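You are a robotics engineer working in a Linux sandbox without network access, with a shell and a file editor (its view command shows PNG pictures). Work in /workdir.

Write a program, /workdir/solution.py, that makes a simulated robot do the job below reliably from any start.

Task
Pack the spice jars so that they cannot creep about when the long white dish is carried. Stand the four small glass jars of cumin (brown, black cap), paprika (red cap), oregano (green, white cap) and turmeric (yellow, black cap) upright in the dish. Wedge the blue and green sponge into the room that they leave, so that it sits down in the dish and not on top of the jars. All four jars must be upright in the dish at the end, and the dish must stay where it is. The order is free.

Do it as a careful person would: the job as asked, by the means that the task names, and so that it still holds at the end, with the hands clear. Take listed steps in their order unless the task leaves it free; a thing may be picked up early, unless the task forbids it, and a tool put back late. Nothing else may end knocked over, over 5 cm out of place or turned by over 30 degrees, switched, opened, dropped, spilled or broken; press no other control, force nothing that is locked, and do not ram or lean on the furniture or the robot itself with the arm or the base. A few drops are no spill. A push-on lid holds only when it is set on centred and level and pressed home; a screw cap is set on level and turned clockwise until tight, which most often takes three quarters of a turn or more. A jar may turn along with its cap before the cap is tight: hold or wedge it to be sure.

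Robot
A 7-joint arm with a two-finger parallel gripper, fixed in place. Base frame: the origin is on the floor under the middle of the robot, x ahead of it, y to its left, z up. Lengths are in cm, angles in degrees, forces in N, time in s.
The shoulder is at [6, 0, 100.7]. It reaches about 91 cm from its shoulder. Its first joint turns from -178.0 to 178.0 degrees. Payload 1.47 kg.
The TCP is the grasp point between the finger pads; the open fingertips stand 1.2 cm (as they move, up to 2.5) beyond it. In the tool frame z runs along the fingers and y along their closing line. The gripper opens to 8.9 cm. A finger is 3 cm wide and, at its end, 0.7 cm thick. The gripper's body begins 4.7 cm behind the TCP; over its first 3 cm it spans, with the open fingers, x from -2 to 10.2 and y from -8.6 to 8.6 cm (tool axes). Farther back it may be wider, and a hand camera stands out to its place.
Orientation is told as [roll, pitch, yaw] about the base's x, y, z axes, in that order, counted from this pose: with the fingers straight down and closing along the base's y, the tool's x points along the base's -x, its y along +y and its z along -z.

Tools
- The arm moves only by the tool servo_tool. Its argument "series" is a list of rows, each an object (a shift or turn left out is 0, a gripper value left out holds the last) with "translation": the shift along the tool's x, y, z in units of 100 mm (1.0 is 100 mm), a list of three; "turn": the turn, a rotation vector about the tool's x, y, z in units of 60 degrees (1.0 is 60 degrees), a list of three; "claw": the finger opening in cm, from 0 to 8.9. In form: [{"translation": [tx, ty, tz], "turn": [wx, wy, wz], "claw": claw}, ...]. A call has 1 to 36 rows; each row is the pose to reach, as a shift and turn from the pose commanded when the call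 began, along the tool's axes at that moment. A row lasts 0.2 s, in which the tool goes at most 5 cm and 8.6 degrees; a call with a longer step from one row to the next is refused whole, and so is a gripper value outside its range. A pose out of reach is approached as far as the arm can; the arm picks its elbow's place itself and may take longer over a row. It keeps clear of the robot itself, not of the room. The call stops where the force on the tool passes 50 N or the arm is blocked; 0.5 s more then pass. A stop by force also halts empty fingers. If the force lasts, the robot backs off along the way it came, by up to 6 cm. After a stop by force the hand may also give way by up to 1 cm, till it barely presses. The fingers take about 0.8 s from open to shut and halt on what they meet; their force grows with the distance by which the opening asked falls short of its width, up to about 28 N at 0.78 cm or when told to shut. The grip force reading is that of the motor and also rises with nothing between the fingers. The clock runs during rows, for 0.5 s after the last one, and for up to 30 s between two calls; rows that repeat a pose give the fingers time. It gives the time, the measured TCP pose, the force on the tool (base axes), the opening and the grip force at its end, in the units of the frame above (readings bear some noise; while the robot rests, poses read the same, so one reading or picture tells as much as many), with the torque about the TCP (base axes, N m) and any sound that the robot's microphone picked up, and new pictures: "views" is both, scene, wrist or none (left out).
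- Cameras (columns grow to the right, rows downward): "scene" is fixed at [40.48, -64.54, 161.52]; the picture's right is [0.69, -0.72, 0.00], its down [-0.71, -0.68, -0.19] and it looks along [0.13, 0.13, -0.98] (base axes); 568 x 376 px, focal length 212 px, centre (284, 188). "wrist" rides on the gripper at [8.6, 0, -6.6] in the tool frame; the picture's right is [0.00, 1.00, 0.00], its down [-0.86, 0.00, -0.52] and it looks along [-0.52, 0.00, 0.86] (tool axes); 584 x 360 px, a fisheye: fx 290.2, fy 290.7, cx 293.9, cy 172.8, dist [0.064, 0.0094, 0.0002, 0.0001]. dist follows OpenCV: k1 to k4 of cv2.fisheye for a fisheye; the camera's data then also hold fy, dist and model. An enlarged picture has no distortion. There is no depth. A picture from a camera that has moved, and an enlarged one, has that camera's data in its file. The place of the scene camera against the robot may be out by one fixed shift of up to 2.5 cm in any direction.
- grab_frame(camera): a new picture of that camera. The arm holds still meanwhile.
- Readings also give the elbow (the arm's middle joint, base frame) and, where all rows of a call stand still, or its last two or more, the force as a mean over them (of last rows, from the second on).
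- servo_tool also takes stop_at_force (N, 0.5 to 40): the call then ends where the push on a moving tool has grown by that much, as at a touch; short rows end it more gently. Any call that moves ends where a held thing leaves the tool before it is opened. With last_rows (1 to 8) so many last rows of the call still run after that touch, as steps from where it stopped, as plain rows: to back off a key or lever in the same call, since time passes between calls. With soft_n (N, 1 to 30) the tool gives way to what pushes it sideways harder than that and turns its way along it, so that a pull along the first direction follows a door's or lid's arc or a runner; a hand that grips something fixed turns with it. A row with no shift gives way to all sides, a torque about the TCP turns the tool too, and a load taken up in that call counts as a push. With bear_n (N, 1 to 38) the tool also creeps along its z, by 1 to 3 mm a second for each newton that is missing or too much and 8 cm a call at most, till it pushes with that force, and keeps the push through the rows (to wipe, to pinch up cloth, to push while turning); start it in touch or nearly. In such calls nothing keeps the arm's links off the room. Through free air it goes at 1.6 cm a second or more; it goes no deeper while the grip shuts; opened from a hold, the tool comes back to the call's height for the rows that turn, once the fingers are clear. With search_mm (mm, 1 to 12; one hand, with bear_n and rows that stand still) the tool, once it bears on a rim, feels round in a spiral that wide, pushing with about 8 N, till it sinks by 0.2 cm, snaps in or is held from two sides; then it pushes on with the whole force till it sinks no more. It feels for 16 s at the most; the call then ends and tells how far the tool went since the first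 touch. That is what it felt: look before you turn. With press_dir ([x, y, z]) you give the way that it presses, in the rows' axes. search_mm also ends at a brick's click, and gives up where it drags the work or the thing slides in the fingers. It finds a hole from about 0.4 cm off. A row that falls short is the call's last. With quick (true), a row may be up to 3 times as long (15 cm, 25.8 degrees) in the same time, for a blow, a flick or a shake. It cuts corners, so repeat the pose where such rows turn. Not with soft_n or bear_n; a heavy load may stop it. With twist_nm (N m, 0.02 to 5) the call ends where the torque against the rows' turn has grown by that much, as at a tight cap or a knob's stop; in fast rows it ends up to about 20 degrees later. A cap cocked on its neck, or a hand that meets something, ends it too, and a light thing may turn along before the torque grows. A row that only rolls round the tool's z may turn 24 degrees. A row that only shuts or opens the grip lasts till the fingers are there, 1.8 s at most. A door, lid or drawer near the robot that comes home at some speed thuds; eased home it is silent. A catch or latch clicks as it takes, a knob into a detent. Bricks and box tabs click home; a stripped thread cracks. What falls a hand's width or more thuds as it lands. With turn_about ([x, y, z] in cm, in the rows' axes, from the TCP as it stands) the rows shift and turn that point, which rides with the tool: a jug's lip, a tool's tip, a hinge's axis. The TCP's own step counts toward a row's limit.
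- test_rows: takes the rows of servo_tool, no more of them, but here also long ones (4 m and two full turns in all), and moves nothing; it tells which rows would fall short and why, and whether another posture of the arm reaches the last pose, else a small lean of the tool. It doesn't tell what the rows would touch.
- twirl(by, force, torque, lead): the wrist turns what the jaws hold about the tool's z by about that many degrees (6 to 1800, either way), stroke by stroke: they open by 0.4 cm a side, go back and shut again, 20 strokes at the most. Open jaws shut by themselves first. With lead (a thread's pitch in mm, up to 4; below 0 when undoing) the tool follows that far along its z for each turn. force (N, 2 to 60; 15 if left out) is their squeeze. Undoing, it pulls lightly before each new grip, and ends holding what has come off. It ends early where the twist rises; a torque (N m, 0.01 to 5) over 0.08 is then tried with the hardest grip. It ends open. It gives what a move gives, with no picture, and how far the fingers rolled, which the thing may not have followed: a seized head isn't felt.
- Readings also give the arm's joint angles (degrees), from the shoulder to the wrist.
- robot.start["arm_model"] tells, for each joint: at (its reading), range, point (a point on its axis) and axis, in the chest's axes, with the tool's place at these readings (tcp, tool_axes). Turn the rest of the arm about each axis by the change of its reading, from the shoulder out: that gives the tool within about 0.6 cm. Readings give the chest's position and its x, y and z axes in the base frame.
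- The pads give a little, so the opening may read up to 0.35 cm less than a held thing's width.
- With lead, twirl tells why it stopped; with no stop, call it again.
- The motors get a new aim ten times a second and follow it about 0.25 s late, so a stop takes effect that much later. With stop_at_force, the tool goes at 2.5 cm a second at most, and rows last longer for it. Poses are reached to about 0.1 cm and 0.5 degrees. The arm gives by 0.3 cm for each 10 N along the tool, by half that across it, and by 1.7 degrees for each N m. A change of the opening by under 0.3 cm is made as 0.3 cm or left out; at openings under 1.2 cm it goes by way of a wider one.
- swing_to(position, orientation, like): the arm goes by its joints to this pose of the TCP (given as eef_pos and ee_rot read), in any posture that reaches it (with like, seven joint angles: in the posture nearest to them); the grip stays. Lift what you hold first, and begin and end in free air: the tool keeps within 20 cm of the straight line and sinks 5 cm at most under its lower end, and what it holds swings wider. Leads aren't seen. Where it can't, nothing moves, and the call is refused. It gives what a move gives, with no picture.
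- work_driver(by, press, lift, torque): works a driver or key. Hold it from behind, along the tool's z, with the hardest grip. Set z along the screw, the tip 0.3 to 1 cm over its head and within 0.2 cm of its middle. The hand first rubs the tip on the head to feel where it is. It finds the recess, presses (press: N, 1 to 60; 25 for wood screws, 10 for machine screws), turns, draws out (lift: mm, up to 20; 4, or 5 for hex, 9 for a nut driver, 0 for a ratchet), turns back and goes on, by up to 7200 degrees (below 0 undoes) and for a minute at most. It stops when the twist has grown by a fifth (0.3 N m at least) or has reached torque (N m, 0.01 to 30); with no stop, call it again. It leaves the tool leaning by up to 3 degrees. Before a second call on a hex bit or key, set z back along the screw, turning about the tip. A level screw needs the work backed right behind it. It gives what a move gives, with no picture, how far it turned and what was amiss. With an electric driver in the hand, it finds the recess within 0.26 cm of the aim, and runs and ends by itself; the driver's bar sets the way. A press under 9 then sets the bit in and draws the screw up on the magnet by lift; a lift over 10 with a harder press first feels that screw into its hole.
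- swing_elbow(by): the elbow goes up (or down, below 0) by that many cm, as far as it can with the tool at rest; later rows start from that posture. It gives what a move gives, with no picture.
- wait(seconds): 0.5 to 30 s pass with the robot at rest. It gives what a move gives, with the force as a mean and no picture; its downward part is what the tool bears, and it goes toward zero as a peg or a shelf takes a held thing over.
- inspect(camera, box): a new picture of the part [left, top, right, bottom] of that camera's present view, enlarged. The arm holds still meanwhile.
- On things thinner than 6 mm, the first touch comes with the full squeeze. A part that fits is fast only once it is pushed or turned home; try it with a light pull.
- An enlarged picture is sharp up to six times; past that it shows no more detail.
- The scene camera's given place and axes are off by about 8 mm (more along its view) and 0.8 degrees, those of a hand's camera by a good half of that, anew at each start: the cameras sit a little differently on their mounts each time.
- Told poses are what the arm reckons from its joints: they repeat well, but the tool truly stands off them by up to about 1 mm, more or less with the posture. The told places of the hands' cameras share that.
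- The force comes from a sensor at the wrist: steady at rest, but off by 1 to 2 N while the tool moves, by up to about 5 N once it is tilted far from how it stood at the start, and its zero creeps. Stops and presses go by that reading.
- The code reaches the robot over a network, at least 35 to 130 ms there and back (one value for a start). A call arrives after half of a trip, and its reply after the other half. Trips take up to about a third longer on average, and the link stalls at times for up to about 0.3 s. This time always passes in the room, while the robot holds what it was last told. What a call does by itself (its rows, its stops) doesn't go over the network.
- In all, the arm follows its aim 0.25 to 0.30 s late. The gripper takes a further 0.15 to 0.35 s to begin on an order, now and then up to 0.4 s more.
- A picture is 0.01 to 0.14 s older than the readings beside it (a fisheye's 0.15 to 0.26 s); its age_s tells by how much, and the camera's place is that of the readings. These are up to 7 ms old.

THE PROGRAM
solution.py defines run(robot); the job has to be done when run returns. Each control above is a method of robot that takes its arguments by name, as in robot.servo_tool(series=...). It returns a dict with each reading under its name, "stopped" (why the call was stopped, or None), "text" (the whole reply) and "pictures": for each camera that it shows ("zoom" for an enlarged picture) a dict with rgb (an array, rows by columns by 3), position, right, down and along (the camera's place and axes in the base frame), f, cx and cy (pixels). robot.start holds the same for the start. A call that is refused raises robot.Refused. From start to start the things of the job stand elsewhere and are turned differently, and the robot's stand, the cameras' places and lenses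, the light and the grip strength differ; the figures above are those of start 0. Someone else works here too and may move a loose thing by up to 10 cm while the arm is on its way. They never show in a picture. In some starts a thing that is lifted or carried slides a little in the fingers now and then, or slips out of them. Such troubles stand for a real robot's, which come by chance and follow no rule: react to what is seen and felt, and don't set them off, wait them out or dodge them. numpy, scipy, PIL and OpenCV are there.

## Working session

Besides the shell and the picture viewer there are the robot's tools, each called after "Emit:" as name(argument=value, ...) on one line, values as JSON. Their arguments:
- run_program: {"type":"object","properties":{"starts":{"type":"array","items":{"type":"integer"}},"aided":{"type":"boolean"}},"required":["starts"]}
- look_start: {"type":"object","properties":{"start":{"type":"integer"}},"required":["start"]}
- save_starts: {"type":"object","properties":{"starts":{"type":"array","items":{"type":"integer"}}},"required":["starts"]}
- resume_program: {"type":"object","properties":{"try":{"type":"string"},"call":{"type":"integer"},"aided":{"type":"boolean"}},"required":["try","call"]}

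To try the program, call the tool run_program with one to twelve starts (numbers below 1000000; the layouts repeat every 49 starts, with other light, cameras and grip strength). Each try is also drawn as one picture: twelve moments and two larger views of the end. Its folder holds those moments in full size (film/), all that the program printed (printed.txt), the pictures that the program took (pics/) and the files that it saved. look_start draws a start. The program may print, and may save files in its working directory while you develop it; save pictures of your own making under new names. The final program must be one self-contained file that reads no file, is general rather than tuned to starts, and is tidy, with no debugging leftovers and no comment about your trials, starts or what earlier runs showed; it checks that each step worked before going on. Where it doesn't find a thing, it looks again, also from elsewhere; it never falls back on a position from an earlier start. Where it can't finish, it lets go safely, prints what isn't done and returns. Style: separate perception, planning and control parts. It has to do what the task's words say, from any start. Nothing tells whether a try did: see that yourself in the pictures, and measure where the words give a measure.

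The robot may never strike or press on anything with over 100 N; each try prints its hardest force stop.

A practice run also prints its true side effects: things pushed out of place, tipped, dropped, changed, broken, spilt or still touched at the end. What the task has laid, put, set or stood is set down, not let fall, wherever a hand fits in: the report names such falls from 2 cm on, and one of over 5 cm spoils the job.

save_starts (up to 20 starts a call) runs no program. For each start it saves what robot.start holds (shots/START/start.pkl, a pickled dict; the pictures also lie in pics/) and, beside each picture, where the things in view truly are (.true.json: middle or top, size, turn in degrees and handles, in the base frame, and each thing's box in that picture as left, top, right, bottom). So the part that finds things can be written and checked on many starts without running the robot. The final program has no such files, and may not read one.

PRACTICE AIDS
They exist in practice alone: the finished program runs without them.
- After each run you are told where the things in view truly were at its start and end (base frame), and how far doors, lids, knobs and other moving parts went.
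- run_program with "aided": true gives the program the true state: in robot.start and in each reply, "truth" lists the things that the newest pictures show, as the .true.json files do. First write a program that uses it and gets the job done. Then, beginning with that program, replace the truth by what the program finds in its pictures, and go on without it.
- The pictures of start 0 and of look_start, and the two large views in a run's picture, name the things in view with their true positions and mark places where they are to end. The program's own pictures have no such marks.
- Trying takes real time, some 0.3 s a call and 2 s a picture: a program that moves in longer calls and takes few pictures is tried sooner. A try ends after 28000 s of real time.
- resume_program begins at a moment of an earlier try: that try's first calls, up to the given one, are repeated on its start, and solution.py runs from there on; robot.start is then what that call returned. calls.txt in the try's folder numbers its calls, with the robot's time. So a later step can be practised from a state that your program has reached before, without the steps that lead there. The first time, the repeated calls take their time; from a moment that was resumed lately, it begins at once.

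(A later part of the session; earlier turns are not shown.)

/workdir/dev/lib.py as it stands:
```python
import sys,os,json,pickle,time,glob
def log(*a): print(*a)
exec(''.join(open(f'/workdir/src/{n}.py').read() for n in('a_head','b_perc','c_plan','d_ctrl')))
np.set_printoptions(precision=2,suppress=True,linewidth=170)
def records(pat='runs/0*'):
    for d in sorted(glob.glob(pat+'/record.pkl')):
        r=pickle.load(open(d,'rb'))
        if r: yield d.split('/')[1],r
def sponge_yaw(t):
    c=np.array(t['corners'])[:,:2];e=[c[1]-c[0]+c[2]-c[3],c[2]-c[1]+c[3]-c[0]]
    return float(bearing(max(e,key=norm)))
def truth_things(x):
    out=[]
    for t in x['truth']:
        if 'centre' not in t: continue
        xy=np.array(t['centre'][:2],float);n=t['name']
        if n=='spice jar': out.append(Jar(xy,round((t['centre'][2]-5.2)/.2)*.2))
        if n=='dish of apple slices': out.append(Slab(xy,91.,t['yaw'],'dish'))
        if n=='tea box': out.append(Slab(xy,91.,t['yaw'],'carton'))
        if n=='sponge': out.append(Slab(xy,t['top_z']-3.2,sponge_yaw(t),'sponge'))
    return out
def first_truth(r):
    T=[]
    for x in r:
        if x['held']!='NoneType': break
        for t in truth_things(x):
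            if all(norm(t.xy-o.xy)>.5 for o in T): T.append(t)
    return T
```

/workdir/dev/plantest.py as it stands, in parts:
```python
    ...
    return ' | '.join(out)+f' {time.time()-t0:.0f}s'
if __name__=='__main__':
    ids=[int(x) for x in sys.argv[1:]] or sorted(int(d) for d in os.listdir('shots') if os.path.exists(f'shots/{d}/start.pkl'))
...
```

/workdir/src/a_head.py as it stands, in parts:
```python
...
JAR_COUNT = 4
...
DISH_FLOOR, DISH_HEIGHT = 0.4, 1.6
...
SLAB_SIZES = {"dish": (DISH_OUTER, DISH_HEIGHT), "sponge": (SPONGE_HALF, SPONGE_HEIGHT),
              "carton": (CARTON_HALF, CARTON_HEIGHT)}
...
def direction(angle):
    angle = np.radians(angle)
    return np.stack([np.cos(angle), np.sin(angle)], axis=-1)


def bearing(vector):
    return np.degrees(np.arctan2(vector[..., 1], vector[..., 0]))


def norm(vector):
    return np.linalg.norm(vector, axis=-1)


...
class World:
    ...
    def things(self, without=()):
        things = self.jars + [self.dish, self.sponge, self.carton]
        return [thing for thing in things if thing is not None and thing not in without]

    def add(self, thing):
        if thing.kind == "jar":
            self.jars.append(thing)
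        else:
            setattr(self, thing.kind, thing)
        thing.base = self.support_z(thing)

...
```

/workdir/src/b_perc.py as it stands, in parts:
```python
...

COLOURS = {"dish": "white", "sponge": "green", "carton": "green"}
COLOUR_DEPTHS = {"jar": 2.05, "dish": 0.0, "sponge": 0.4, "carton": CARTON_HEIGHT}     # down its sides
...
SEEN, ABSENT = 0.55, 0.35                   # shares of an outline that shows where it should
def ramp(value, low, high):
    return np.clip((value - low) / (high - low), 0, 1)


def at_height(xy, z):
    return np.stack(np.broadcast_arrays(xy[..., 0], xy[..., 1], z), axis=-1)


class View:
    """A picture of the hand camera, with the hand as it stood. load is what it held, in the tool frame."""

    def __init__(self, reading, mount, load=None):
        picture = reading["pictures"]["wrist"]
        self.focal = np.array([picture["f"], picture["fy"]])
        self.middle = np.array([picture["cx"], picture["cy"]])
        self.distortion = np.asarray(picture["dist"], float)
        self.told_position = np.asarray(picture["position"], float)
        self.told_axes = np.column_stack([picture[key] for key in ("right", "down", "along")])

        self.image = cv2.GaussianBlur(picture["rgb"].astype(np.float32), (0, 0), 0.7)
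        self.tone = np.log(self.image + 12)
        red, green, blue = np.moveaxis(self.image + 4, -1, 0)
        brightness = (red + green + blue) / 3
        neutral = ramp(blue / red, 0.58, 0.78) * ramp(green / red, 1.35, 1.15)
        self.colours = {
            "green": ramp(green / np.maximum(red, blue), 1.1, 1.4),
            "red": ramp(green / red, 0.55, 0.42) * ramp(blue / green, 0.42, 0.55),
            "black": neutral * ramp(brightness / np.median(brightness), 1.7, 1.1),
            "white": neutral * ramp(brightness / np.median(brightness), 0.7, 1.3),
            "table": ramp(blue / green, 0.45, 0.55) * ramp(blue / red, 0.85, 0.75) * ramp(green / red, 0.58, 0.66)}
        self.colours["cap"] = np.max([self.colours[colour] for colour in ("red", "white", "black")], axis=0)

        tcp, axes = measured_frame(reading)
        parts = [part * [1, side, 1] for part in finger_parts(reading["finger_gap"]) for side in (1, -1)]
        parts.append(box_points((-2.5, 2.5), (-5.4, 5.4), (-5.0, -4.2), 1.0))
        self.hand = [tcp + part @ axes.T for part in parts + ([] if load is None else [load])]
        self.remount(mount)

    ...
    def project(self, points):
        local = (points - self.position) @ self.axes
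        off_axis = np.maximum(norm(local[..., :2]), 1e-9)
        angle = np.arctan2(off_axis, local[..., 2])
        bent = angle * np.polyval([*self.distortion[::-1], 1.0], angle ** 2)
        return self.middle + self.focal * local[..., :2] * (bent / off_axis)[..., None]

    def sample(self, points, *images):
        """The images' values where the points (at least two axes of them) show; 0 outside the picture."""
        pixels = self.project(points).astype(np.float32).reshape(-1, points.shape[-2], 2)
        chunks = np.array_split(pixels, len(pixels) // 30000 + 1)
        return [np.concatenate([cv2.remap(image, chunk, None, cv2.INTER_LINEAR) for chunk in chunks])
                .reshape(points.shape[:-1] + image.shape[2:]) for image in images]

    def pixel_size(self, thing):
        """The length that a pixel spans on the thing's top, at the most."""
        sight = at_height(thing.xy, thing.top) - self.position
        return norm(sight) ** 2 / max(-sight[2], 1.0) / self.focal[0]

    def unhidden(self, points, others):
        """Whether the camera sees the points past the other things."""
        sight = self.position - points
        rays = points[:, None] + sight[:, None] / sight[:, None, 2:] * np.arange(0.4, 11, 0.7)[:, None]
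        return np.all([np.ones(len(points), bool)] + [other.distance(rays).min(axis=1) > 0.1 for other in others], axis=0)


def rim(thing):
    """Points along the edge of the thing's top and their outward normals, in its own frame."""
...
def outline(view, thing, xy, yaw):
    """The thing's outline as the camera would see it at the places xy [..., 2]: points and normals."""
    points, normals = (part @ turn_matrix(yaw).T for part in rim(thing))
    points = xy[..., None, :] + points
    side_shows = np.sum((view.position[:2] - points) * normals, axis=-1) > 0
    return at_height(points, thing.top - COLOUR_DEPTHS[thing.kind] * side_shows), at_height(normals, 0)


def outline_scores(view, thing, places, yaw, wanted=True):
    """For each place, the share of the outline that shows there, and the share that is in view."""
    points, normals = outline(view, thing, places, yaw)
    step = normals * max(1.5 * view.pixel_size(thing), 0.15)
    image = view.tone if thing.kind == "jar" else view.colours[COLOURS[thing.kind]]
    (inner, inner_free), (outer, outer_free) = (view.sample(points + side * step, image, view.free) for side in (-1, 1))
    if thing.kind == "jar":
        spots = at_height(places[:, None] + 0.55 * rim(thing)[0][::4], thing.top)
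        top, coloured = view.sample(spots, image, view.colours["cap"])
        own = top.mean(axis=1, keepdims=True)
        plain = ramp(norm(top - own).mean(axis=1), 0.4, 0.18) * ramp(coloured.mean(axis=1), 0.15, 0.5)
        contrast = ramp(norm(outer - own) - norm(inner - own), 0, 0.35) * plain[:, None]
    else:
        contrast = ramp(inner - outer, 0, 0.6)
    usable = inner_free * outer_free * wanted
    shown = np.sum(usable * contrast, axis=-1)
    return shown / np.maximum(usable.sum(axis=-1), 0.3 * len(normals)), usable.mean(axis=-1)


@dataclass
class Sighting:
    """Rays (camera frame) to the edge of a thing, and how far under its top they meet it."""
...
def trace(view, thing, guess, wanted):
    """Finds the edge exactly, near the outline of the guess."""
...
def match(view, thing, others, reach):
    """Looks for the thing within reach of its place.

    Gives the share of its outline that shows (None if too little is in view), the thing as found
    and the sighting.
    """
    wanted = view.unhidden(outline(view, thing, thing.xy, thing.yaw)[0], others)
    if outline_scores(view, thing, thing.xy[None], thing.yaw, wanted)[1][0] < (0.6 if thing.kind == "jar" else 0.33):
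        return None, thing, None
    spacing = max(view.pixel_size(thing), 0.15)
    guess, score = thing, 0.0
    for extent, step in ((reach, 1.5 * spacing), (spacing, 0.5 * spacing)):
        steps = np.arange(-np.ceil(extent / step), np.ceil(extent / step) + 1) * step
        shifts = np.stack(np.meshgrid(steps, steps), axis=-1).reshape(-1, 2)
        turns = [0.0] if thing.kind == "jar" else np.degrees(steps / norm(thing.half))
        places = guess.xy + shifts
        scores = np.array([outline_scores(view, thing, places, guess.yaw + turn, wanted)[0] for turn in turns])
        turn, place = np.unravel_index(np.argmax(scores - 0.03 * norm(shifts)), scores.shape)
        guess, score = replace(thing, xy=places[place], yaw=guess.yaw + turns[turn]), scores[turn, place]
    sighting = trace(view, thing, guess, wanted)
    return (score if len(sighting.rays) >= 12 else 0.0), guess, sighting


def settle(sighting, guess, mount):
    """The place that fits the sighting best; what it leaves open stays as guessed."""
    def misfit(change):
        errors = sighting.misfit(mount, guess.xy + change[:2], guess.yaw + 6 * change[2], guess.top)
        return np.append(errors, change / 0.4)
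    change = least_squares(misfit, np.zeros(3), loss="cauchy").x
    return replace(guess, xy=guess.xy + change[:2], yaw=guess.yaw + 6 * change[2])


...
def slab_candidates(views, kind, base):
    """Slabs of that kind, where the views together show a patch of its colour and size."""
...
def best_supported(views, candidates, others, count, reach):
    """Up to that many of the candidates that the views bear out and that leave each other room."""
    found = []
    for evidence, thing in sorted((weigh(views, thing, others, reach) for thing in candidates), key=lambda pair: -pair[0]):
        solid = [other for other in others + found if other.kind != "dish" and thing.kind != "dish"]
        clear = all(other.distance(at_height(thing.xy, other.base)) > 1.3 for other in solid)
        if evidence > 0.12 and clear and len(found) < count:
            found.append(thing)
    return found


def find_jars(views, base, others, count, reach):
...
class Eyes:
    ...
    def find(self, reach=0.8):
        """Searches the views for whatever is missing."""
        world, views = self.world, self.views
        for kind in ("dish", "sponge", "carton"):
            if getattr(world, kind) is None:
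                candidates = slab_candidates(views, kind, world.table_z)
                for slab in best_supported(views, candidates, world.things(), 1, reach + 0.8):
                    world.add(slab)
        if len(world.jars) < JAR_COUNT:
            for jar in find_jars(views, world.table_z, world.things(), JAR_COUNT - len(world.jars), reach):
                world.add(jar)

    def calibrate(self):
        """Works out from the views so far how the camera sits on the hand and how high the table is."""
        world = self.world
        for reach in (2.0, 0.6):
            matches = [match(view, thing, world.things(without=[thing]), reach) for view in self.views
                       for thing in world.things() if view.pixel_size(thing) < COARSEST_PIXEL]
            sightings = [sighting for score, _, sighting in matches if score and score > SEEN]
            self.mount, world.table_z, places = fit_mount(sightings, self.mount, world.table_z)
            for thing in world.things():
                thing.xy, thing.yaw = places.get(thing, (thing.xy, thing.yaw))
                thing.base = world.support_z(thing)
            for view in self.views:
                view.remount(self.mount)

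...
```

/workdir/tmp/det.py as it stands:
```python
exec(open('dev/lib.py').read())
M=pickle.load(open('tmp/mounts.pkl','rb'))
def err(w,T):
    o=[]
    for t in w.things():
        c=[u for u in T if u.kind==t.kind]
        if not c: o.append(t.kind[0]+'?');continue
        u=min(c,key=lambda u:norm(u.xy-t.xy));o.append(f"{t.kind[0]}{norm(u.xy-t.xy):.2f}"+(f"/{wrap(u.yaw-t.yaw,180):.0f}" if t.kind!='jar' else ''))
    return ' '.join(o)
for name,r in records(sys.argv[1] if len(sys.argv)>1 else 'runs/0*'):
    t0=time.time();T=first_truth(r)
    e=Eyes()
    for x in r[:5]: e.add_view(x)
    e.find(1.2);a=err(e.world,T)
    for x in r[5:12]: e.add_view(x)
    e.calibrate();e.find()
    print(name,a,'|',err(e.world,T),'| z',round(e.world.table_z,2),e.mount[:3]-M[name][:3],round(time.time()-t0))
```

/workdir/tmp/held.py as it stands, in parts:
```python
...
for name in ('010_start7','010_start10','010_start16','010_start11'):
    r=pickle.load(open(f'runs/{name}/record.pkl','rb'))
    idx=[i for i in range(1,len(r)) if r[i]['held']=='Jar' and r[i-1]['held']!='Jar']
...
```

View /workdir/tmp/m.png

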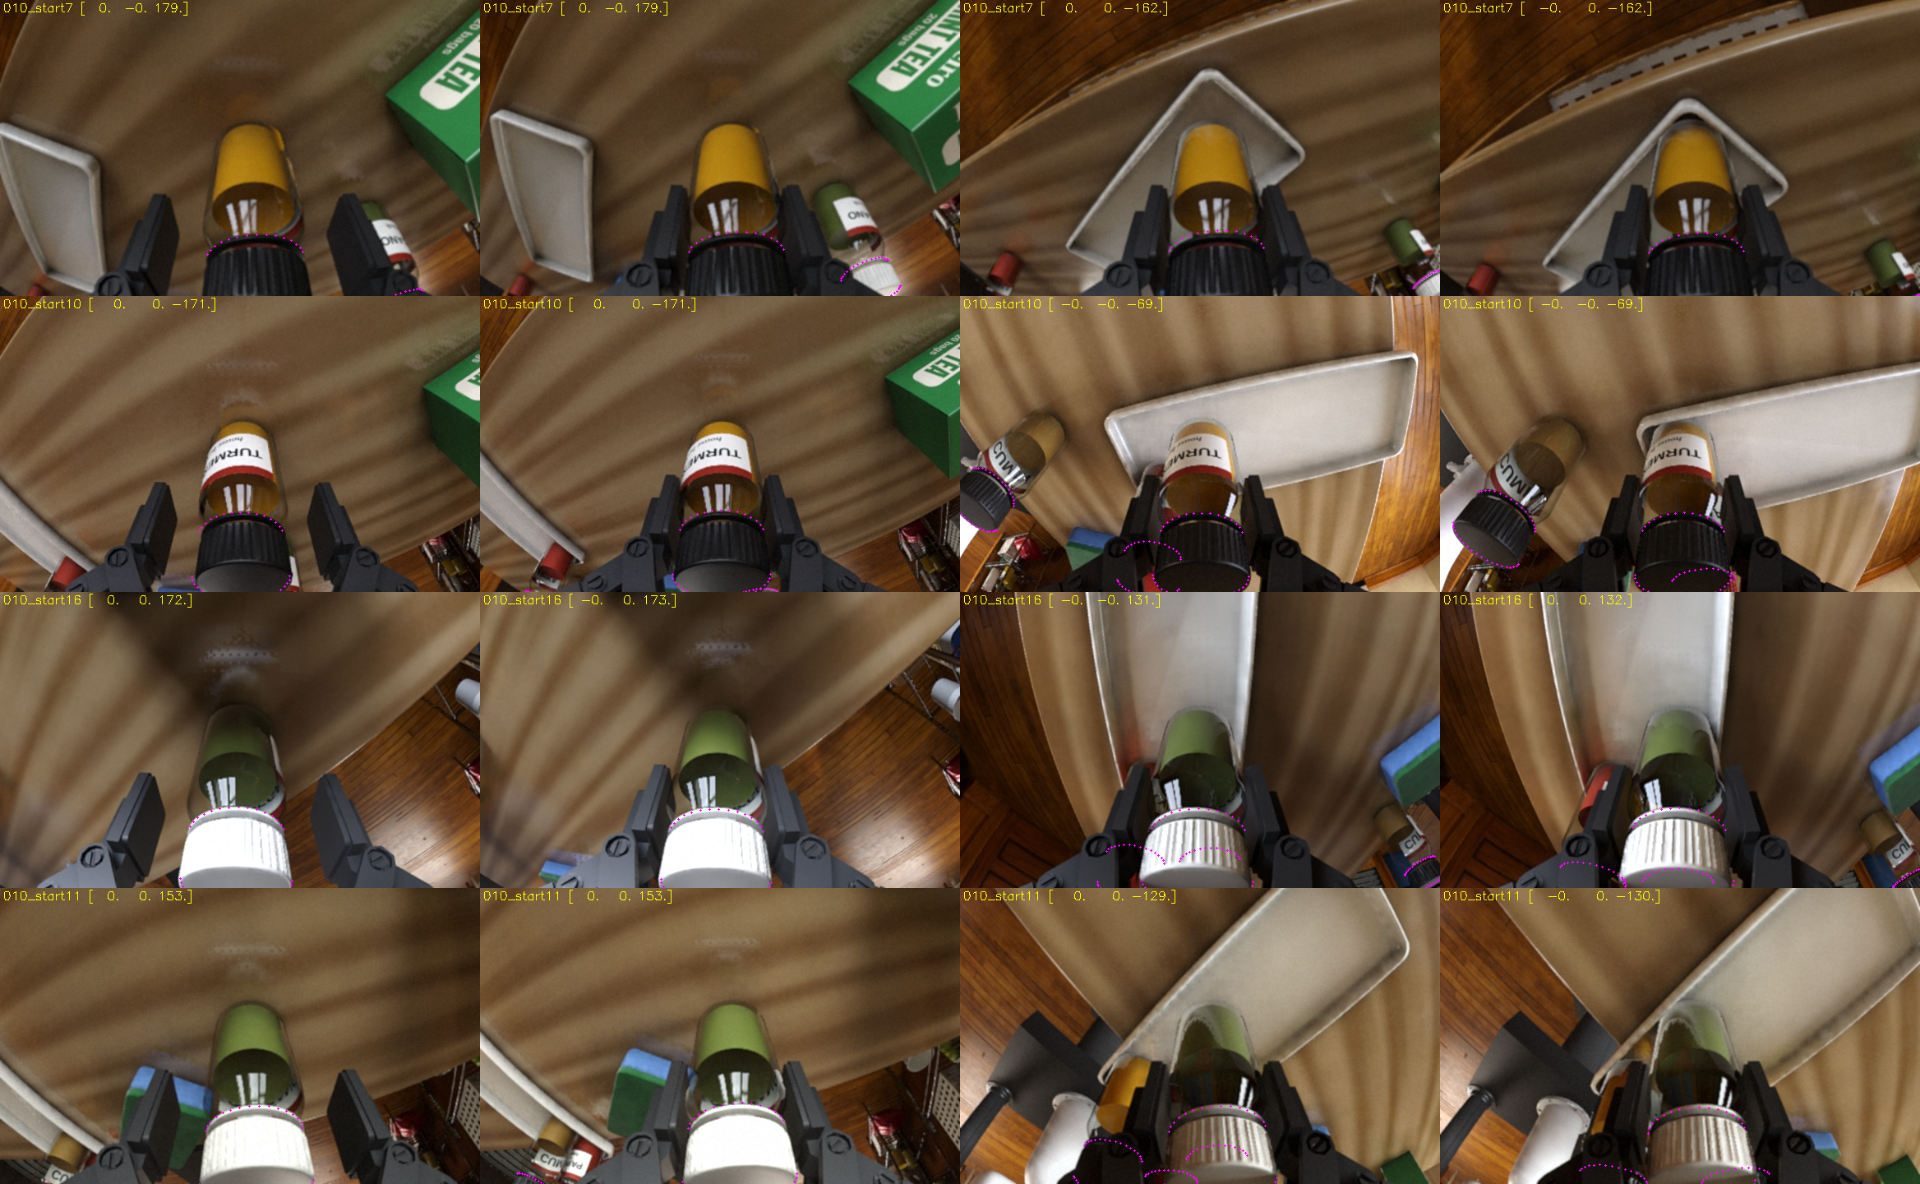

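```bash
cd /workdir && python - <<'E'
import re
s=open('src/b_perc.py').read()
s=s.replace('''COLOURS = {"dish": "white", "sponge": "green", "carton": "green"}''','''COLOURS = {"dish": "white", "sponge": "green", "carton": "printed green"}''')
s=s.replace('''class View:
''','''def filled(patches):
    """The patches of a colour map with their holes and dents filled in."""
    mask = cv2.morphologyEx((patches > 0.4).astype(np.uint8), cv2.MORPH_CLOSE, np.ones((3, 3), np.uint8))
    for contour in cv2.findContours(mask, cv2.RETR_EXTERNAL, cv2.CHAIN_APPROX_SIMPLE)[0]:
        cv2.fillConvexPoly(mask, cv2.convexHull(contour), 1)
    return cv2.GaussianBlur(mask.astype(np.float32), (0, 0), 0.8)


class View:
''')
s=s.replace('''ramp(green / np.maximum(red, blue), 1.1, 1.4),''','''ramp(green / np.maximum(red, blue), 1.03, 1.28),''')
s=s.replace('''        self.colours["cap"] = np.max(''','''        self.colours["printed green"] = filled(self.colours["green"])
        self.colours["cap"] = np.max(''')
s=s.replace('''        contrast = ramp(norm(outer - own) - norm(inner - own), 0, 0.35) * plain[:, None]
''','''        on_side = points[..., 2:] < thing.top
        side = np.sum(inner * on_side, axis=1, keepdims=True) / np.maximum(on_side.sum(axis=1, keepdims=True), 1)
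        own = np.where(on_side, own + np.mean(side - own, axis=-1, keepdims=True), own)       # in another light
        contrast = ramp(norm(outer - own) - norm(inner - own), 0, 0.35) * plain[:, None]
''')
s=s.replace('''for kind in ("dish", "sponge", "carton"):''','''for kind in ("dish", "carton", "sponge"):''')
s=s.replace('''1, reach + 0.8):''','''1, reach + 1.2):''')
open('src/b_perc.py','w').write(s)
E
cat > tmp/scores.py <<'E'
exec(open('dev/lib.py').read())
import collections
M=pickle.load(open('tmp/mounts.pkl','rb'))
rng=np.random.default_rng(0)
SC=collections.defaultdict(list);bad=[]
for name,r in records(sys.argv[1] if len(sys.argv)>1 else 'runs/0*'):
    if name not in M: continue
    for i,x in enumerate(r):
        if x['held']!='NoneType' or x['eef_pos'][2]<105 or i%2: continue
        v=View(x,M[name]);T=truth_things(x)
        for t in T:
            px=v.pixel_size(t)
            if px>0.42: continue
            O=[o for o in T if o is not t]
            sc,g,s=match(v,t,O,0.6)
            if sc is None: continue
            key=(t.kind,'fine' if px<.16 else 'mid' if px<.3 else 'coarse')
            SC[key+('true',)].append(sc)
            if sc<SEEN and px<.3: bad.append((name,i,t.kind,round(px,2),round(sc,2),t))
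            d=replace(t,xy=t.xy+rng.uniform(3,10)*direction(rng.uniform(0,360)))
            if all(norm(d.xy-o.xy)>3 for o in O if o.kind==t.kind):
                sc=match(v,d,O,1.2)[0]
                if sc is not None: SC[key+('decoy',)].append(sc)
for k in sorted(SC):
    print(k,len(SC[k]),np.percentile(SC[k],[0,2,10,50] if k[2]=='true' else [50,90,98,100]))
pickle.dump([(b[:5],b[5].__dict__) for b in bad],open('tmp/bad.pkl','wb'));print(len(bad))
E
time python tmp/scores.py & python tmp/det.py; wait
```

```text
('carton', 'coarse', 'decoy') 7 [0.   0.41 0.52 0.54]
('carton', 'coarse', 'true') 14 [0.98 0.98 0.99 1.  ]
('carton', 'fine', 'decoy') 7 [0.29 0.52 0.54 0.54]
('carton', 'fine', 'true') 8 [0.71 0.73 0.82 0.99]
('carton', 'mid', 'decoy') 5 [0.   0.36 0.51 0.55]
('carton', 'mid', 'true') 9 [0.97 0.97 0.99 1.  ]
('dish', 'coarse', 'decoy') 9 [0.63 0.77 0.81 0.82]
('dish', 'coarse', 'true') 9 [0.79 0.79 0.81 0.98]
('dish', 'fine', 'decoy') 73 [0.   0.66 0.76 0.79]
('dish', 'fine', 'true') 75 [0.66 0.85 0.93 0.99]
('dish', 'mid', 'decoy') 50 [0.14 0.72 0.78 0.91]
('dish', 'mid', 'true') 52 [0.   0.01 0.65 0.97]
('jar', 'coarse', 'decoy') 28 [0.   0.58 0.7  0.74]
('jar', 'coarse', 'true') 35 [0.39 0.71 0.96 1.  ]
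('jar', 'fine', 'decoy') 125 [0.   0.25 0.5  0.53]
('jar', 'fine', 'true') 196 [0.49 0.72 0.83 0.97]
('jar', 'mid', 'decoy') 84 [0.   0.28 0.58 0.65]
('jar', 'mid', 'true') 100 [0.   0.63 0.89 1.  ]
('sponge', 'coarse', 'decoy') 4 [0.   0.36 0.48 0.52]
('sponge', 'coarse', 'true') 6 [1. 1. 1. 1.]
('sponge', 'fine', 'decoy') 45 [0.   0.31 0.45 0.5 ]
('sponge', 'fine', 'true') 54 [0.   0.05 0.95 1.  ]
('sponge', 'mid', 'decoy') 34 [0.   0.42 0.54 0.55]
('sponge', 'mid', 'true') 38 [0. 0. 1. 1.]
11
009_start3 j0.22 j0.43 j0.37 j0.43 d0.45/-1 s0.42/-2 c0.55/1 | j0.18 j0.12 j0.13 j0.17 d0.17/-0 s0.18/0 c0.13/1 | z 90.78 [-0.06 -0.17  0.25] 6
009_start9 j1.05 j0.87 j0.80 j1.02 d1.03/1 s36.70/-63 c43.88/-25 | j0.20 j0.23 j0.24 j0.21 d0.26/0 s37.66/-68 c43.34/-22 | z 90.62 [ 0.26 -0.11  0.45] 5
010_start0 j0.45 j0.77 j1.01 j0.89 d0.73/0 s0.51/3 c1.61/1 | j0.04 j0.05 j0.08 j0.08 d0.15/0 s0.06/0 c0.05/0 | z 90.86 [ 0.03 -0.12  0.1 ] 4
010_start1 j0.92 j0.65 j0.66 j1.14 d0.69/0 s95.05/-50 c0.85/1 | j0.22 j0.07 j0.20 j0.21 d0.01/-0 s95.39/-50 c0.21/1 | z 90.65 [-0.07 -0.13  0.42] 5
010_start10 j1.28 j0.67 j1.93 j0.90 d0.90/0 s0.48/1 c0.88/-3 | j0.13 j0.09 j0.04 j0.13 d0.02/0 s0.23/1 c0.08/0 | z 90.77 [-0.06 -0.14  0.27] 5
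010_start11 j0.64 j0.64 j0.90 j0.58 d0.63/0 s0.51/-0 | j0.08 j0.12 j0.15 j0.24 d0.07/-0 s0.16/-0 c48.86/-87 | z 90.88 [-0.09 -0.05  0.14] 6
010_start12 j0.50 j0.90 j0.21 j0.41 d0.47/-0 s0.21/1 c0.65/1 | j0.36 j0.40 j0.40 j0.29 d0.37/-0 s0.30/1 c0.36/1 | z 90.63 [-0.24 -0.11  0.42] 5
010_start16 j0.09 j0.11 j0.25 j0.34 d0.20/1 s0.10/3 | j0.07 j0.22 j0.13 j0.18 d0.19/-0 s0.18/0 | z 90.74 [ 0.12 -0.19  0.28] 6
010_start4 j0.22 j0.19 j0.36 j0.09 d0.41/-0 s0.10/1 | j0.24 j0.19 j0.15 j0.17 d0.30/-0 s0.23/1 c0.65/0 | z 90.88 [ 0.18 -0.09  0.07] 6
010_start5 j0.76 j0.97 j0.90 j0.80 d0.83/1 c46.48/-27 | j0.16 j0.10 j0.19 j0.13 d0.14/-0 s42.34/35 c46.45/-36 | z 90.59 [-0.08 -0.14  0.4 ] 6
010_start6 j1.61 j0.33 j0.18 j0.27 d0.22/-0 c37.55/-13 | j0.08 j0.19 j0.13 j0.13 d0.12/-0 c38.46/-14 | z 90.67 [-0.02 -0.04  0.3 ] 5
010_start7 j0.73 j0.85 j0.74 j0.88 d0.76/-0 s0.68/1 c0.70/0 | j0.05 j0.22 j0.13 j0.13 d0.21/-0 s0.04/0 c0.02/-0 | z 90.74 [ 0.07 -0.23  0.3 ] 5
010_start8 j0.48 j0.27 j14.92 j0.49 d0.23/-1 s47.27/-81 c48.15/-10 | j0.04 j0.14 j14.54 j0.21 d0.29/-0 s47.22/-83 c48.87/-10 | z 90.92 [ 0.02 -0.24  0.05] 6
real	0m12.854s
user	0m11.552s
sys	0m0.314s
```

```bash
cd /workdir && python - <<'E'
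s=open('src/b_perc.py').read()
a=s.index('def outline_scores');b=s.index('@dataclass\nclass Sighting')
s=s[:a]+'''def edge_contrasts(view, thing, places, yaw, band):
    """For each place and each point of the outline there: how well an edge shows, and whether it is in view."""
    points, normals = outline(view, thing, places, yaw)
    image = view.tone if thing.kind == "jar" else view.colours[COLOURS[thing.kind]]
    (inner, inner_free), (outer, outer_free) = (view.sample(points + side * band * normals, image, view.free)
                                                for side in (-1, 1))
    if thing.kind != "jar":
        return ramp(inner - outer, 0, 0.6), inner_free * outer_free
    spots = at_height(places[:, None] + 0.55 * rim(thing)[0][::4], thing.top)
    top, coloured = view.sample(spots, image, view.colours["cap"])
    own = top.mean(axis=1, keepdims=True)
    plain = ramp(norm(top - own).mean(axis=1), 0.4, 0.18) * ramp(coloured.mean(axis=1), 0.15, 0.5)
    on_side = points[..., 2:] < thing.top
    side = np.sum(inner * on_side, axis=1, keepdims=True) / np.maximum(on_side.sum(axis=1, keepdims=True), 1)
    own = own + on_side * np.mean(side - own, axis=-1, keepdims=True)       # the side lies in another light
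    return ramp(norm(outer - own) - norm(inner - own), 0, 0.35) * plain[:, None], inner_free * outer_free


def outline_score(thing, contrast, usable):
    """How well an outline shows, from 0 to 1: every side that is in view has to."""
    sides = np.round(bearing(rim(thing)[1]) / 90) % 4 == np.arange(4)[:, None]
    in_view = sides @ usable
    shown = (sides @ (contrast * usable) + 1) / (in_view + 1)
    return (contrast @ usable / max(usable.sum(), 1) + shown.min()) / 2


'''+s[b:]
a=s.index('    wanted = view.unhidden(outline');b=s.index('def settle')
s=s[:a]+'''    wanted = view.unhidden(outline(view, thing, thing.xy, thing.yaw)[0], others)
    band = max(1.5 * view.pixel_size(thing), 0.15)
    in_view = edge_contrasts(view, thing, thing.xy[None], thing.yaw, band)[1] * wanted
    if in_view.mean() < (0.6 if thing.kind == "jar" else 0.33):
        return None, thing, None
    guess = thing
    while reach > 0.5 * band:
        steps = np.linspace(-reach, reach, 7)
        shifts = np.stack(np.meshgrid(steps, steps), axis=-1).reshape(-1, 2)
        turns = [0.0] if thing.kind == "jar" else np.degrees(steps / norm(thing.half))
        contrast, usable = np.stack([edge_contrasts(view, thing, guess.xy + shifts, guess.yaw + turn, max(band, reach / 3))
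                                     for turn in turns], axis=1)
        shares = (contrast * usable) @ wanted / np.maximum(usable @ wanted, 0.3 * len(wanted))
        turn, place = np.unravel_index(np.argmax(shares - 0.02 * norm(shifts)), shares.shape)
        guess, reach = replace(thing, xy=guess.xy + shifts[place], yaw=guess.yaw + turns[turn]), reach / 3
    contrast, usable = edge_contrasts(view, thing, guess.xy[None], guess.yaw, band)
    sighting = trace(view, thing, guess, wanted)
    return outline_score(thing, contrast[0], usable[0] * wanted) * (len(sighting.rays) >= 12), guess, sighting


'''+s[b:]
a=s.index('        for kind in ("dish", "carton"');b=s.index('    def calibrate')
s=s[:a]+'''        if len(world.jars) < JAR_COUNT:
            for jar in find_jars(views, world.table_z, world.things(), JAR_COUNT - len(world.jars), reach):
                world.add(jar)
        for kind in ("carton", "sponge", "dish"):
            if getattr(world, kind) is None:
                candidates = slab_candidates(views, kind, world.table_z)
                for slab in best_supported(views, candidates, world.things(), 1, reach + SLAB_SIZES[kind][1] / 3 + 0.5):
                    world.add(slab)

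'''+s[b:]
open('src/b_perc.py','w').write(s)
E
time python tmp/scores.py & python tmp/det.py; wait
```

```text
('carton', 'coarse', 'decoy') 7 [0.   0.25 0.33 0.35]
('carton', 'coarse', 'true') 14 [0.   0.21 0.86 1.  ]
('carton', 'fine', 'decoy') 7 [0.19 0.33 0.33 0.33]
('carton', 'fine', 'true') 8 [0.45 0.5  0.69 0.98]
('carton', 'mid', 'decoy') 5 [0.06 0.24 0.33 0.35]
('carton', 'mid', 'true') 9 [0.96 0.97 0.99 1.  ]
('dish', 'coarse', 'decoy') 9 [0.23 0.42 0.42 0.42]
('dish', 'coarse', 'true') 9 [0.64 0.65 0.69 0.97]
('dish', 'fine', 'decoy') 73 [0.   0.38 0.55 0.64]
('dish', 'fine', 'true') 75 [0.4  0.6  0.79 0.99]
('dish', 'mid', 'decoy') 50 [0.07 0.42 0.51 0.53]
('dish', 'mid', 'true') 52 [0.   0.26 0.38 0.95]
('jar', 'coarse', 'decoy') 28 [0.05 0.36 0.6  0.66]
('jar', 'coarse', 'true') 35 [0.36 0.67 0.91 0.99]
('jar', 'fine', 'decoy') 125 [0.   0.25 0.43 0.54]
('jar', 'fine', 'true') 196 [0.38 0.56 0.71 0.94]
('jar', 'mid', 'decoy') 84 [0.   0.21 0.46 0.59]
('jar', 'mid', 'true') 100 [0.05 0.53 0.79 1.  ]
('sponge', 'coarse', 'decoy') 4 [0.   0.22 0.3  0.32]
('sponge', 'coarse', 'true') 6 [1. 1. 1. 1.]
('sponge', 'fine', 'decoy') 45 [0.   0.2  0.31 0.33]
('sponge', 'fine', 'true') 54 [0.   0.05 0.9  1.  ]
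('sponge', 'mid', 'decoy') 34 [0.   0.27 0.32 0.32]
('sponge', 'mid', 'true') 38 [0.   0.   0.68 1.  ]
26
009_start3 j0.61 j0.31 j0.16 j0.42 d0.45/-1 s0.42/-2 c0.50/-6 | j0.12 j0.13 j0.18 j0.17 d0.17/-0 s0.18/0 c0.12/1 | z 90.78 [-0.06 -0.17  0.26] 10
009_start9 j1.28 j0.87 j0.87 j1.04 d1.13/1 s0.76/1 | j0.22 j0.24 j0.25 j0.22 d0.27/0 s0.23/0 c0.65/-9 | z 90.62 [ 0.27 -0.09  0.44] 4
010_start0 j0.44 j1.01 j0.74 j0.89 s0.50/3 c1.65/1 | j0.03 j0.10 j0.04 j0.08 d0.14/0 s0.06/0 c0.08/0 | z 90.85 [ 0.04 -0.11  0.09] 4
010_start1 j0.92 j0.65 j0.50 j1.20 d0.74/0 c0.84/1 | j0.22 j0.07 j0.20 j0.21 d0.01/-0 s0.09/2 c0.24/1 | z 90.65 [-0.08 -0.14  0.41] 4
010_start10 j1.23 j0.82 j1.91 j0.88 d0.89/0 s0.42/1 c1.17/-1 | j0.13 j0.09 j0.03 j0.14 d0.02/0 s0.23/1 c0.06/0 | z 90.77 [-0.06 -0.14  0.26] 4
010_start11 j0.63 j0.57 j0.90 j0.61 d0.60/0 s0.51/-0 c0.96/-12 | j0.08 j0.12 j0.15 j0.23 d0.07/-0 s0.16/-0 c0.11/0 | z 90.89 [-0.09 -0.05  0.14] 4
010_start12 j0.08 j0.90 j0.17 j0.40 d0.61/-0 s0.21/1 c0.67/1 | j0.37 j0.41 j0.39 j0.29 d0.38/-0 s0.30/1 c0.39/1 | z 90.64 [-0.24 -0.12  0.42] 4
010_start16 j0.18 j0.11 j0.11 j0.33 d0.20/0 s0.10/2 | j0.07 j0.23 j0.13 j0.18 d0.17/-0 s0.18/0 c0.54/-8 | z 90.75 [ 0.13 -0.15  0.25] 4
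010_start4 j0.22 j0.36 j0.13 j0.07 d0.39/-0 s0.32/2 c0.64/-3 | j0.25 j0.16 j0.20 j0.18 d0.31/-0 s0.24/1 c0.20/1 | z 90.91 [ 0.19 -0.1   0.06] 4
010_start5 j0.76 j0.98 j0.53 j0.93 d0.95/1 c50.47/-32 | j0.17 j0.10 j0.20 j0.13 d0.14/-0 c49.53/-35 | z 90.58 [-0.08 -0.14  0.41] 4
010_start6 j0.40 j0.33 j0.37 j0.66 d0.27/-0 s0.42/3 c0.50/2 | j0.09 j0.19 j0.11 j0.13 d0.12/-0 s0.18/0 c0.09/0 | z 90.67 [-0.02 -0.04  0.31] 4
010_start7 j0.54 j0.88 j0.69 j0.77 d0.77/0 s0.71/2 c1.02/-2 | j0.05 j0.23 j0.13 j0.13 d0.20/-0 s0.04/0 c0.02/-0 | z 90.74 [ 0.08 -0.23  0.3 ] 4
010_start8 j0.42 j0.25 j0.49 j0.21 d0.26/-1 c48.20/-11 | j0.06 j0.14 j0.22 j0.18 d0.30/-0 c48.75/-12 | z 90.91 [ 0.01 -0.24  0.07] 4
real	0m11.363s
user	0m11.003s
sys	0m0.223s
```

```bash
cd /workdir && cat > tmp/showbad.py <<'E'
exec(open('dev/lib.py').read())
M=pickle.load(open('tmp/mounts.pkl','rb'))
B=pickle.load(open('tmp/bad.pkl','rb'));tiles=[];cur=None
def tile(v,t,label,O=(),size=260):
    P=v.project(outline(v,t,t.xy,t.yaw)[0]);px=(P.min(0)+P.max(0))/2;w=int(min(max(np.ptp(P,axis=0).max()*1.5,70),400));k=size/w
    im=cv2.resize(cv2.getRectSubPix(np.clip(v.image*1.3,0,255).astype(np.uint8),(w,w),tuple(px)),(size,size),interpolation=cv2.INTER_CUBIC)
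    c,u=edge_contrasts(v,t,t.xy[None],t.yaw,max(1.5*v.pixel_size(t),.15));wn=v.unhidden(outline(v,t,t.xy,t.yaw)[0],O)
    for p,cc,uu in zip(P,c[0],u[0]*wn):
        cv2.circle(im,tuple(((p-px)*k+size/2).astype(int).tolist()),2,(int(255*(1-cc)),int(255*cc),0) if uu>.5 else (0,0,255),-1)
    cv2.putText(im,label,(2,12),0,.38,(255,255,0));return im
def sheet(tiles,n=7):
    tiles=tiles+[tiles[0]*0]*(-len(tiles)%n)
    cv2.imwrite('tmp/m.png',np.vstack([np.hstack(tiles[i:i+n]) for i in range(0,len(tiles),n)])[...,::-1])
if __name__=='__main__':
    for (name,i,kind,px,sc),d in B[:28]:
        if cur!=name: r=pickle.load(open(f'runs/{name}/record.pkl','rb'));cur=name
        v=View(r[i],M[name]);t=(Jar if kind=='jar' else Slab)(**d);O=[o for o in truth_things(r[i]) if norm(o.xy-t.xy)>.01]
        tiles.append(tile(v,t,f'{name[4:]} {i} {kind} {px} {sc}',O))
    sheet(tiles)
E
python tmp/showbad.py
```

```text
(no output)
```

View /workdir/tmp/m.png

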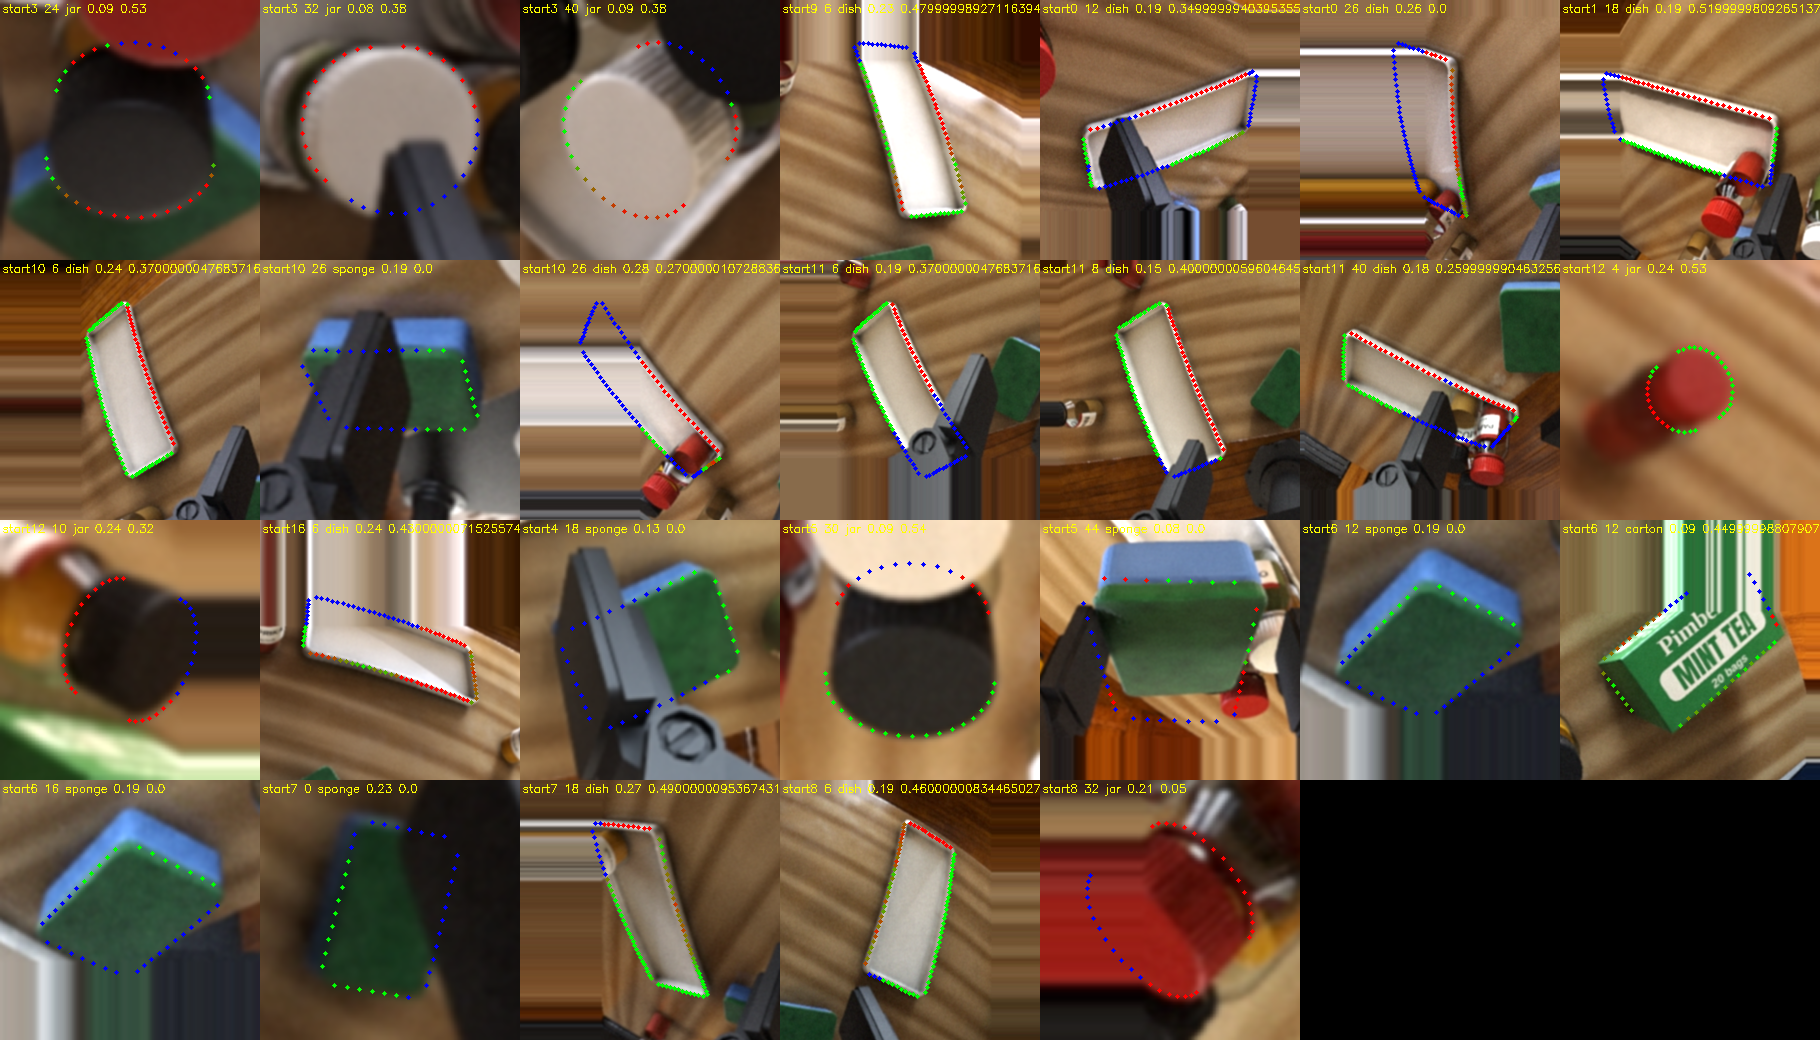

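```bash
cd /workdir && python - <<'E'
s=open('src/b_perc.py').read()
s=s.replace('''"white": neutral * ramp(brightness / np.median(brightness), 0.7, 1.3),''','''"white": neutral * ramp(brightness / np.median(brightness), 0.7, 1.3),
            "pale": ramp(blue / red, 0.55, 1.0) * ramp(green / red, 1.35, 1.15) * ramp(brightness / np.median(brightness), 0.5, 1.0),''')
s=s.replace('''COLOURS = {"dish": "white",''','''COLOURS = {"dish": "pale",''')
old=s[s.index('    (inner, inner_free), (outer'):s.index('    spots = at_height(places')]
s=s.replace(old,'''    beyond = points + band * normals
    if thing.kind == "dish":
        beyond[..., 2] -= DISH_HEIGHT * (np.sum((view.position - points) * normals, axis=-1) > 0)
    inner, inner_free = view.sample(points - band * normals, image, view.free)
    outer, outer_free = view.sample(beyond, image, view.free)
    if thing.kind != "jar":
        return ramp(inner - outer, 0, 0.25 if thing.kind == "dish" else 0.6), inner_free * outer_free
''')
s=s.replace("norm(inner - own), 0, 0.35)","norm(inner - own), 0, 0.25)")
s=s.replace('''    sighting = trace(view, thing, guess, wanted)
    return outline_score(thing, contrast[0], usable[0] * wanted) * (len(sighting.rays) >= 12), guess, sighting''','''    return outline_score(thing, contrast[0], usable[0] * wanted), guess, trace(view, thing, guess, wanted)''')
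s=s.replace("(0.6 if thing.kind == \"jar\" else 0.33)","(0.4 if thing.kind == \"dish\" else 0.6)")
s=s.replace('''    found = []
    for evidence, thing in sorted((weigh(views, thing, others, reach) for thing in candidates), key=lambda pair: -pair[0]):''','''    found = []
    for evidence, thing in sorted((weigh(views, thing, others, reach) for thing in candidates), key=lambda pair: -pair[0]):''')
s=s.replace('''                candidates = slab_candidates(views, kind, world.table_z)
                for slab in best_supported(views, candidates, world.things(), 1, reach + SLAB_SIZES[kind][1] / 3 + 0.5):''','''                candidates = [weigh(views, slab, world.things(), 1.5 + SLAB_SIZES[kind][1] / 3)[1]
                              for slab in slab_candidates(views, kind, world.table_z)]
                for slab in best_supported(views, candidates, world.things(), 1, reach):''')
s=s.replace("if score and score > SEEN]","if score and score > SEEN and len(sighting.rays) > 8]")
open('src/b_perc.py','w').write(s)
E
sed -i 's/i%2: continue/0: continue/' tmp/scores.py; sed -i 's/round(sc,2),t))/round(float(sc),2),t))/' tmp/scores.py
time python tmp/scores.py & python tmp/det.py; wait; python tmp/showbad.py
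```

```text
('carton', 'coarse', 'decoy') 1 [0.07 0.07 0.07 0.07]
('carton', 'coarse', 'true') 4 [0.81 0.81 0.82 0.92]
('carton', 'fine', 'decoy') 15 [0.05 0.3  0.32 0.33]
('carton', 'fine', 'true') 18 [0.45 0.57 0.83 0.99]
('carton', 'mid', 'decoy') 4 [0.13 0.28 0.32 0.33]
('carton', 'mid', 'true') 4 [0.87 0.88 0.9  0.98]
('dish', 'coarse', 'decoy') 18 [0.2  0.47 0.61 0.67]
('dish', 'coarse', 'true') 21 [0.83 0.88 0.99 1.  ]
('dish', 'fine', 'decoy') 130 [0.16 0.43 0.67 0.8 ]
('dish', 'fine', 'true') 136 [0.74 0.8  0.98 1.  ]
('dish', 'mid', 'decoy') 79 [0.18 0.44 0.58 0.86]
('dish', 'mid', 'true') 85 [0.65 0.81 0.98 1.  ]
('jar', 'coarse', 'decoy') 54 [0.05 0.42 0.59 0.77]
('jar', 'coarse', 'true') 60 [0.45 0.76 0.97 1.  ]
('jar', 'fine', 'decoy') 263 [0.05 0.28 0.42 0.82]
('jar', 'fine', 'true') 398 [0.05 0.59 0.77 0.97]
('jar', 'mid', 'decoy') 147 [0.05 0.32 0.5  0.62]
('jar', 'mid', 'true') 190 [0.05 0.58 0.85 1.  ]
('sponge', 'coarse', 'decoy') 2 [0.22 0.29 0.3  0.31]
('sponge', 'coarse', 'true') 4 [1. 1. 1. 1.]
('sponge', 'fine', 'decoy') 68 [0.06 0.26 0.32 0.33]
('sponge', 'fine', 'true') 86 [0.7  0.78 0.9  1.  ]
('sponge', 'mid', 'decoy') 41 [0.06 0.28 0.32 0.33]
('sponge', 'mid', 'true') 53 [0.97 1.   1.   1.  ]
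9
009_start3 j0.27 j0.61 j0.31 j0.49 d0.61/0 s0.42/-2 c0.48/1 | j0.18 j0.12 j0.13 j0.18 d0.17/-0 s0.18/0 c0.12/0 | z 90.78 [-0.06 -0.17  0.25] 6
009_start9 j1.41 j0.87 j0.87 j1.04 d1.35/1 s0.77/1 | j0.20 j0.22 j0.25 j0.22 d0.26/0 s0.23/0 c0.45/3 | z 90.65 [ 0.27 -0.09  0.43] 5
010_start0 j0.44 j0.74 j1.01 j0.89 d0.20/-1 s0.52/2 c1.51/-2 | j0.04 j0.04 j0.08 j0.07 d0.15/0 s0.07/0 c0.08/0 | z 90.85 [ 0.03 -0.13  0.11] 4
010_start1 j0.92 j0.65 j0.35 j1.09 d0.67/-0 s0.11/0 c0.98/-0 | j0.23 j0.07 j0.20 j0.20 d0.02/-0 s0.08/0 c0.12/1 | z 90.66 [-0.07 -0.12  0.42] 5
010_start10 j1.22 j0.82 j1.33 j0.36 d0.96/1 s0.48/1 c1.15/-2 | j0.13 j0.10 j0.02 j0.13 d0.02/0 s0.22/1 c0.11/0 | z 90.79 [-0.07 -0.15  0.26] 4
010_start11 j0.67 j0.65 j0.90 j0.40 d0.61/0 s0.51/-0 | j0.13 j0.08 j0.15 j0.24 d0.07/-1 s0.16/-0 c0.09/0 | z 90.89 [-0.11 -0.05  0.12] 5
010_start12 j0.41 j0.89 j0.14 j0.41 d0.64/0 s0.25/0 c0.59/1 | j0.35 j0.39 j0.40 j0.29 d0.37/-0 s0.31/1 c0.37/1 | z 90.66 [-0.25 -0.1   0.38] 4
010_start16 j0.18 j0.11 j0.11 j0.28 d0.03/-0 s0.10/3 | j0.06 j0.18 j0.14 j0.18 d0.21/-0 s0.17/0 c0.31/2 | z 90.77 [ 0.12 -0.19  0.27] 5
010_start4 j0.22 j0.13 j0.36 j0.10 d0.54/1 s0.30/3 c0.64/2 | j0.25 j0.19 j0.15 j0.17 d0.31/-0 s0.22/1 c0.20/1 | z 90.88 [ 0.18 -0.11  0.08] 4
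010_start5 j0.76 j1.19 j0.89 j0.76 d0.71/2 s0.96/3 | j0.15 j0.09 j0.19 j0.13 d0.13/-0 s0.10/1 c0.15/-0 | z 90.61 [-0.09 -0.13  0.38] 5
010_start6 j0.40 j0.42 j0.08 j0.37 d0.22/1 s0.39/2 c0.52/1 | j0.10 j0.21 j0.13 j0.11 d0.13/-0 s0.18/0 c0.09/0 | z 90.65 [-0.02 -0.06  0.33] 4
010_start7 j0.71 j0.88 j0.82 j0.76 d0.91/-0 s0.69/1 c0.94/-2 | j0.05 j0.21 j0.14 j0.13 d0.19/-0 s0.05/0 c0.05/-0 | z 90.79 [ 0.07 -0.2   0.27] 4
010_start8 j0.42 j0.25 j0.49 j0.21 d0.29/0 s0.50/2 | j0.07 j0.11 j0.21 j0.20 d0.30/-0 s0.16/-0 | z 90.88 [-0.01 -0.2   0.11] 5
real	0m22.534s
user	0m20.741s
sys	0m0.237s
```

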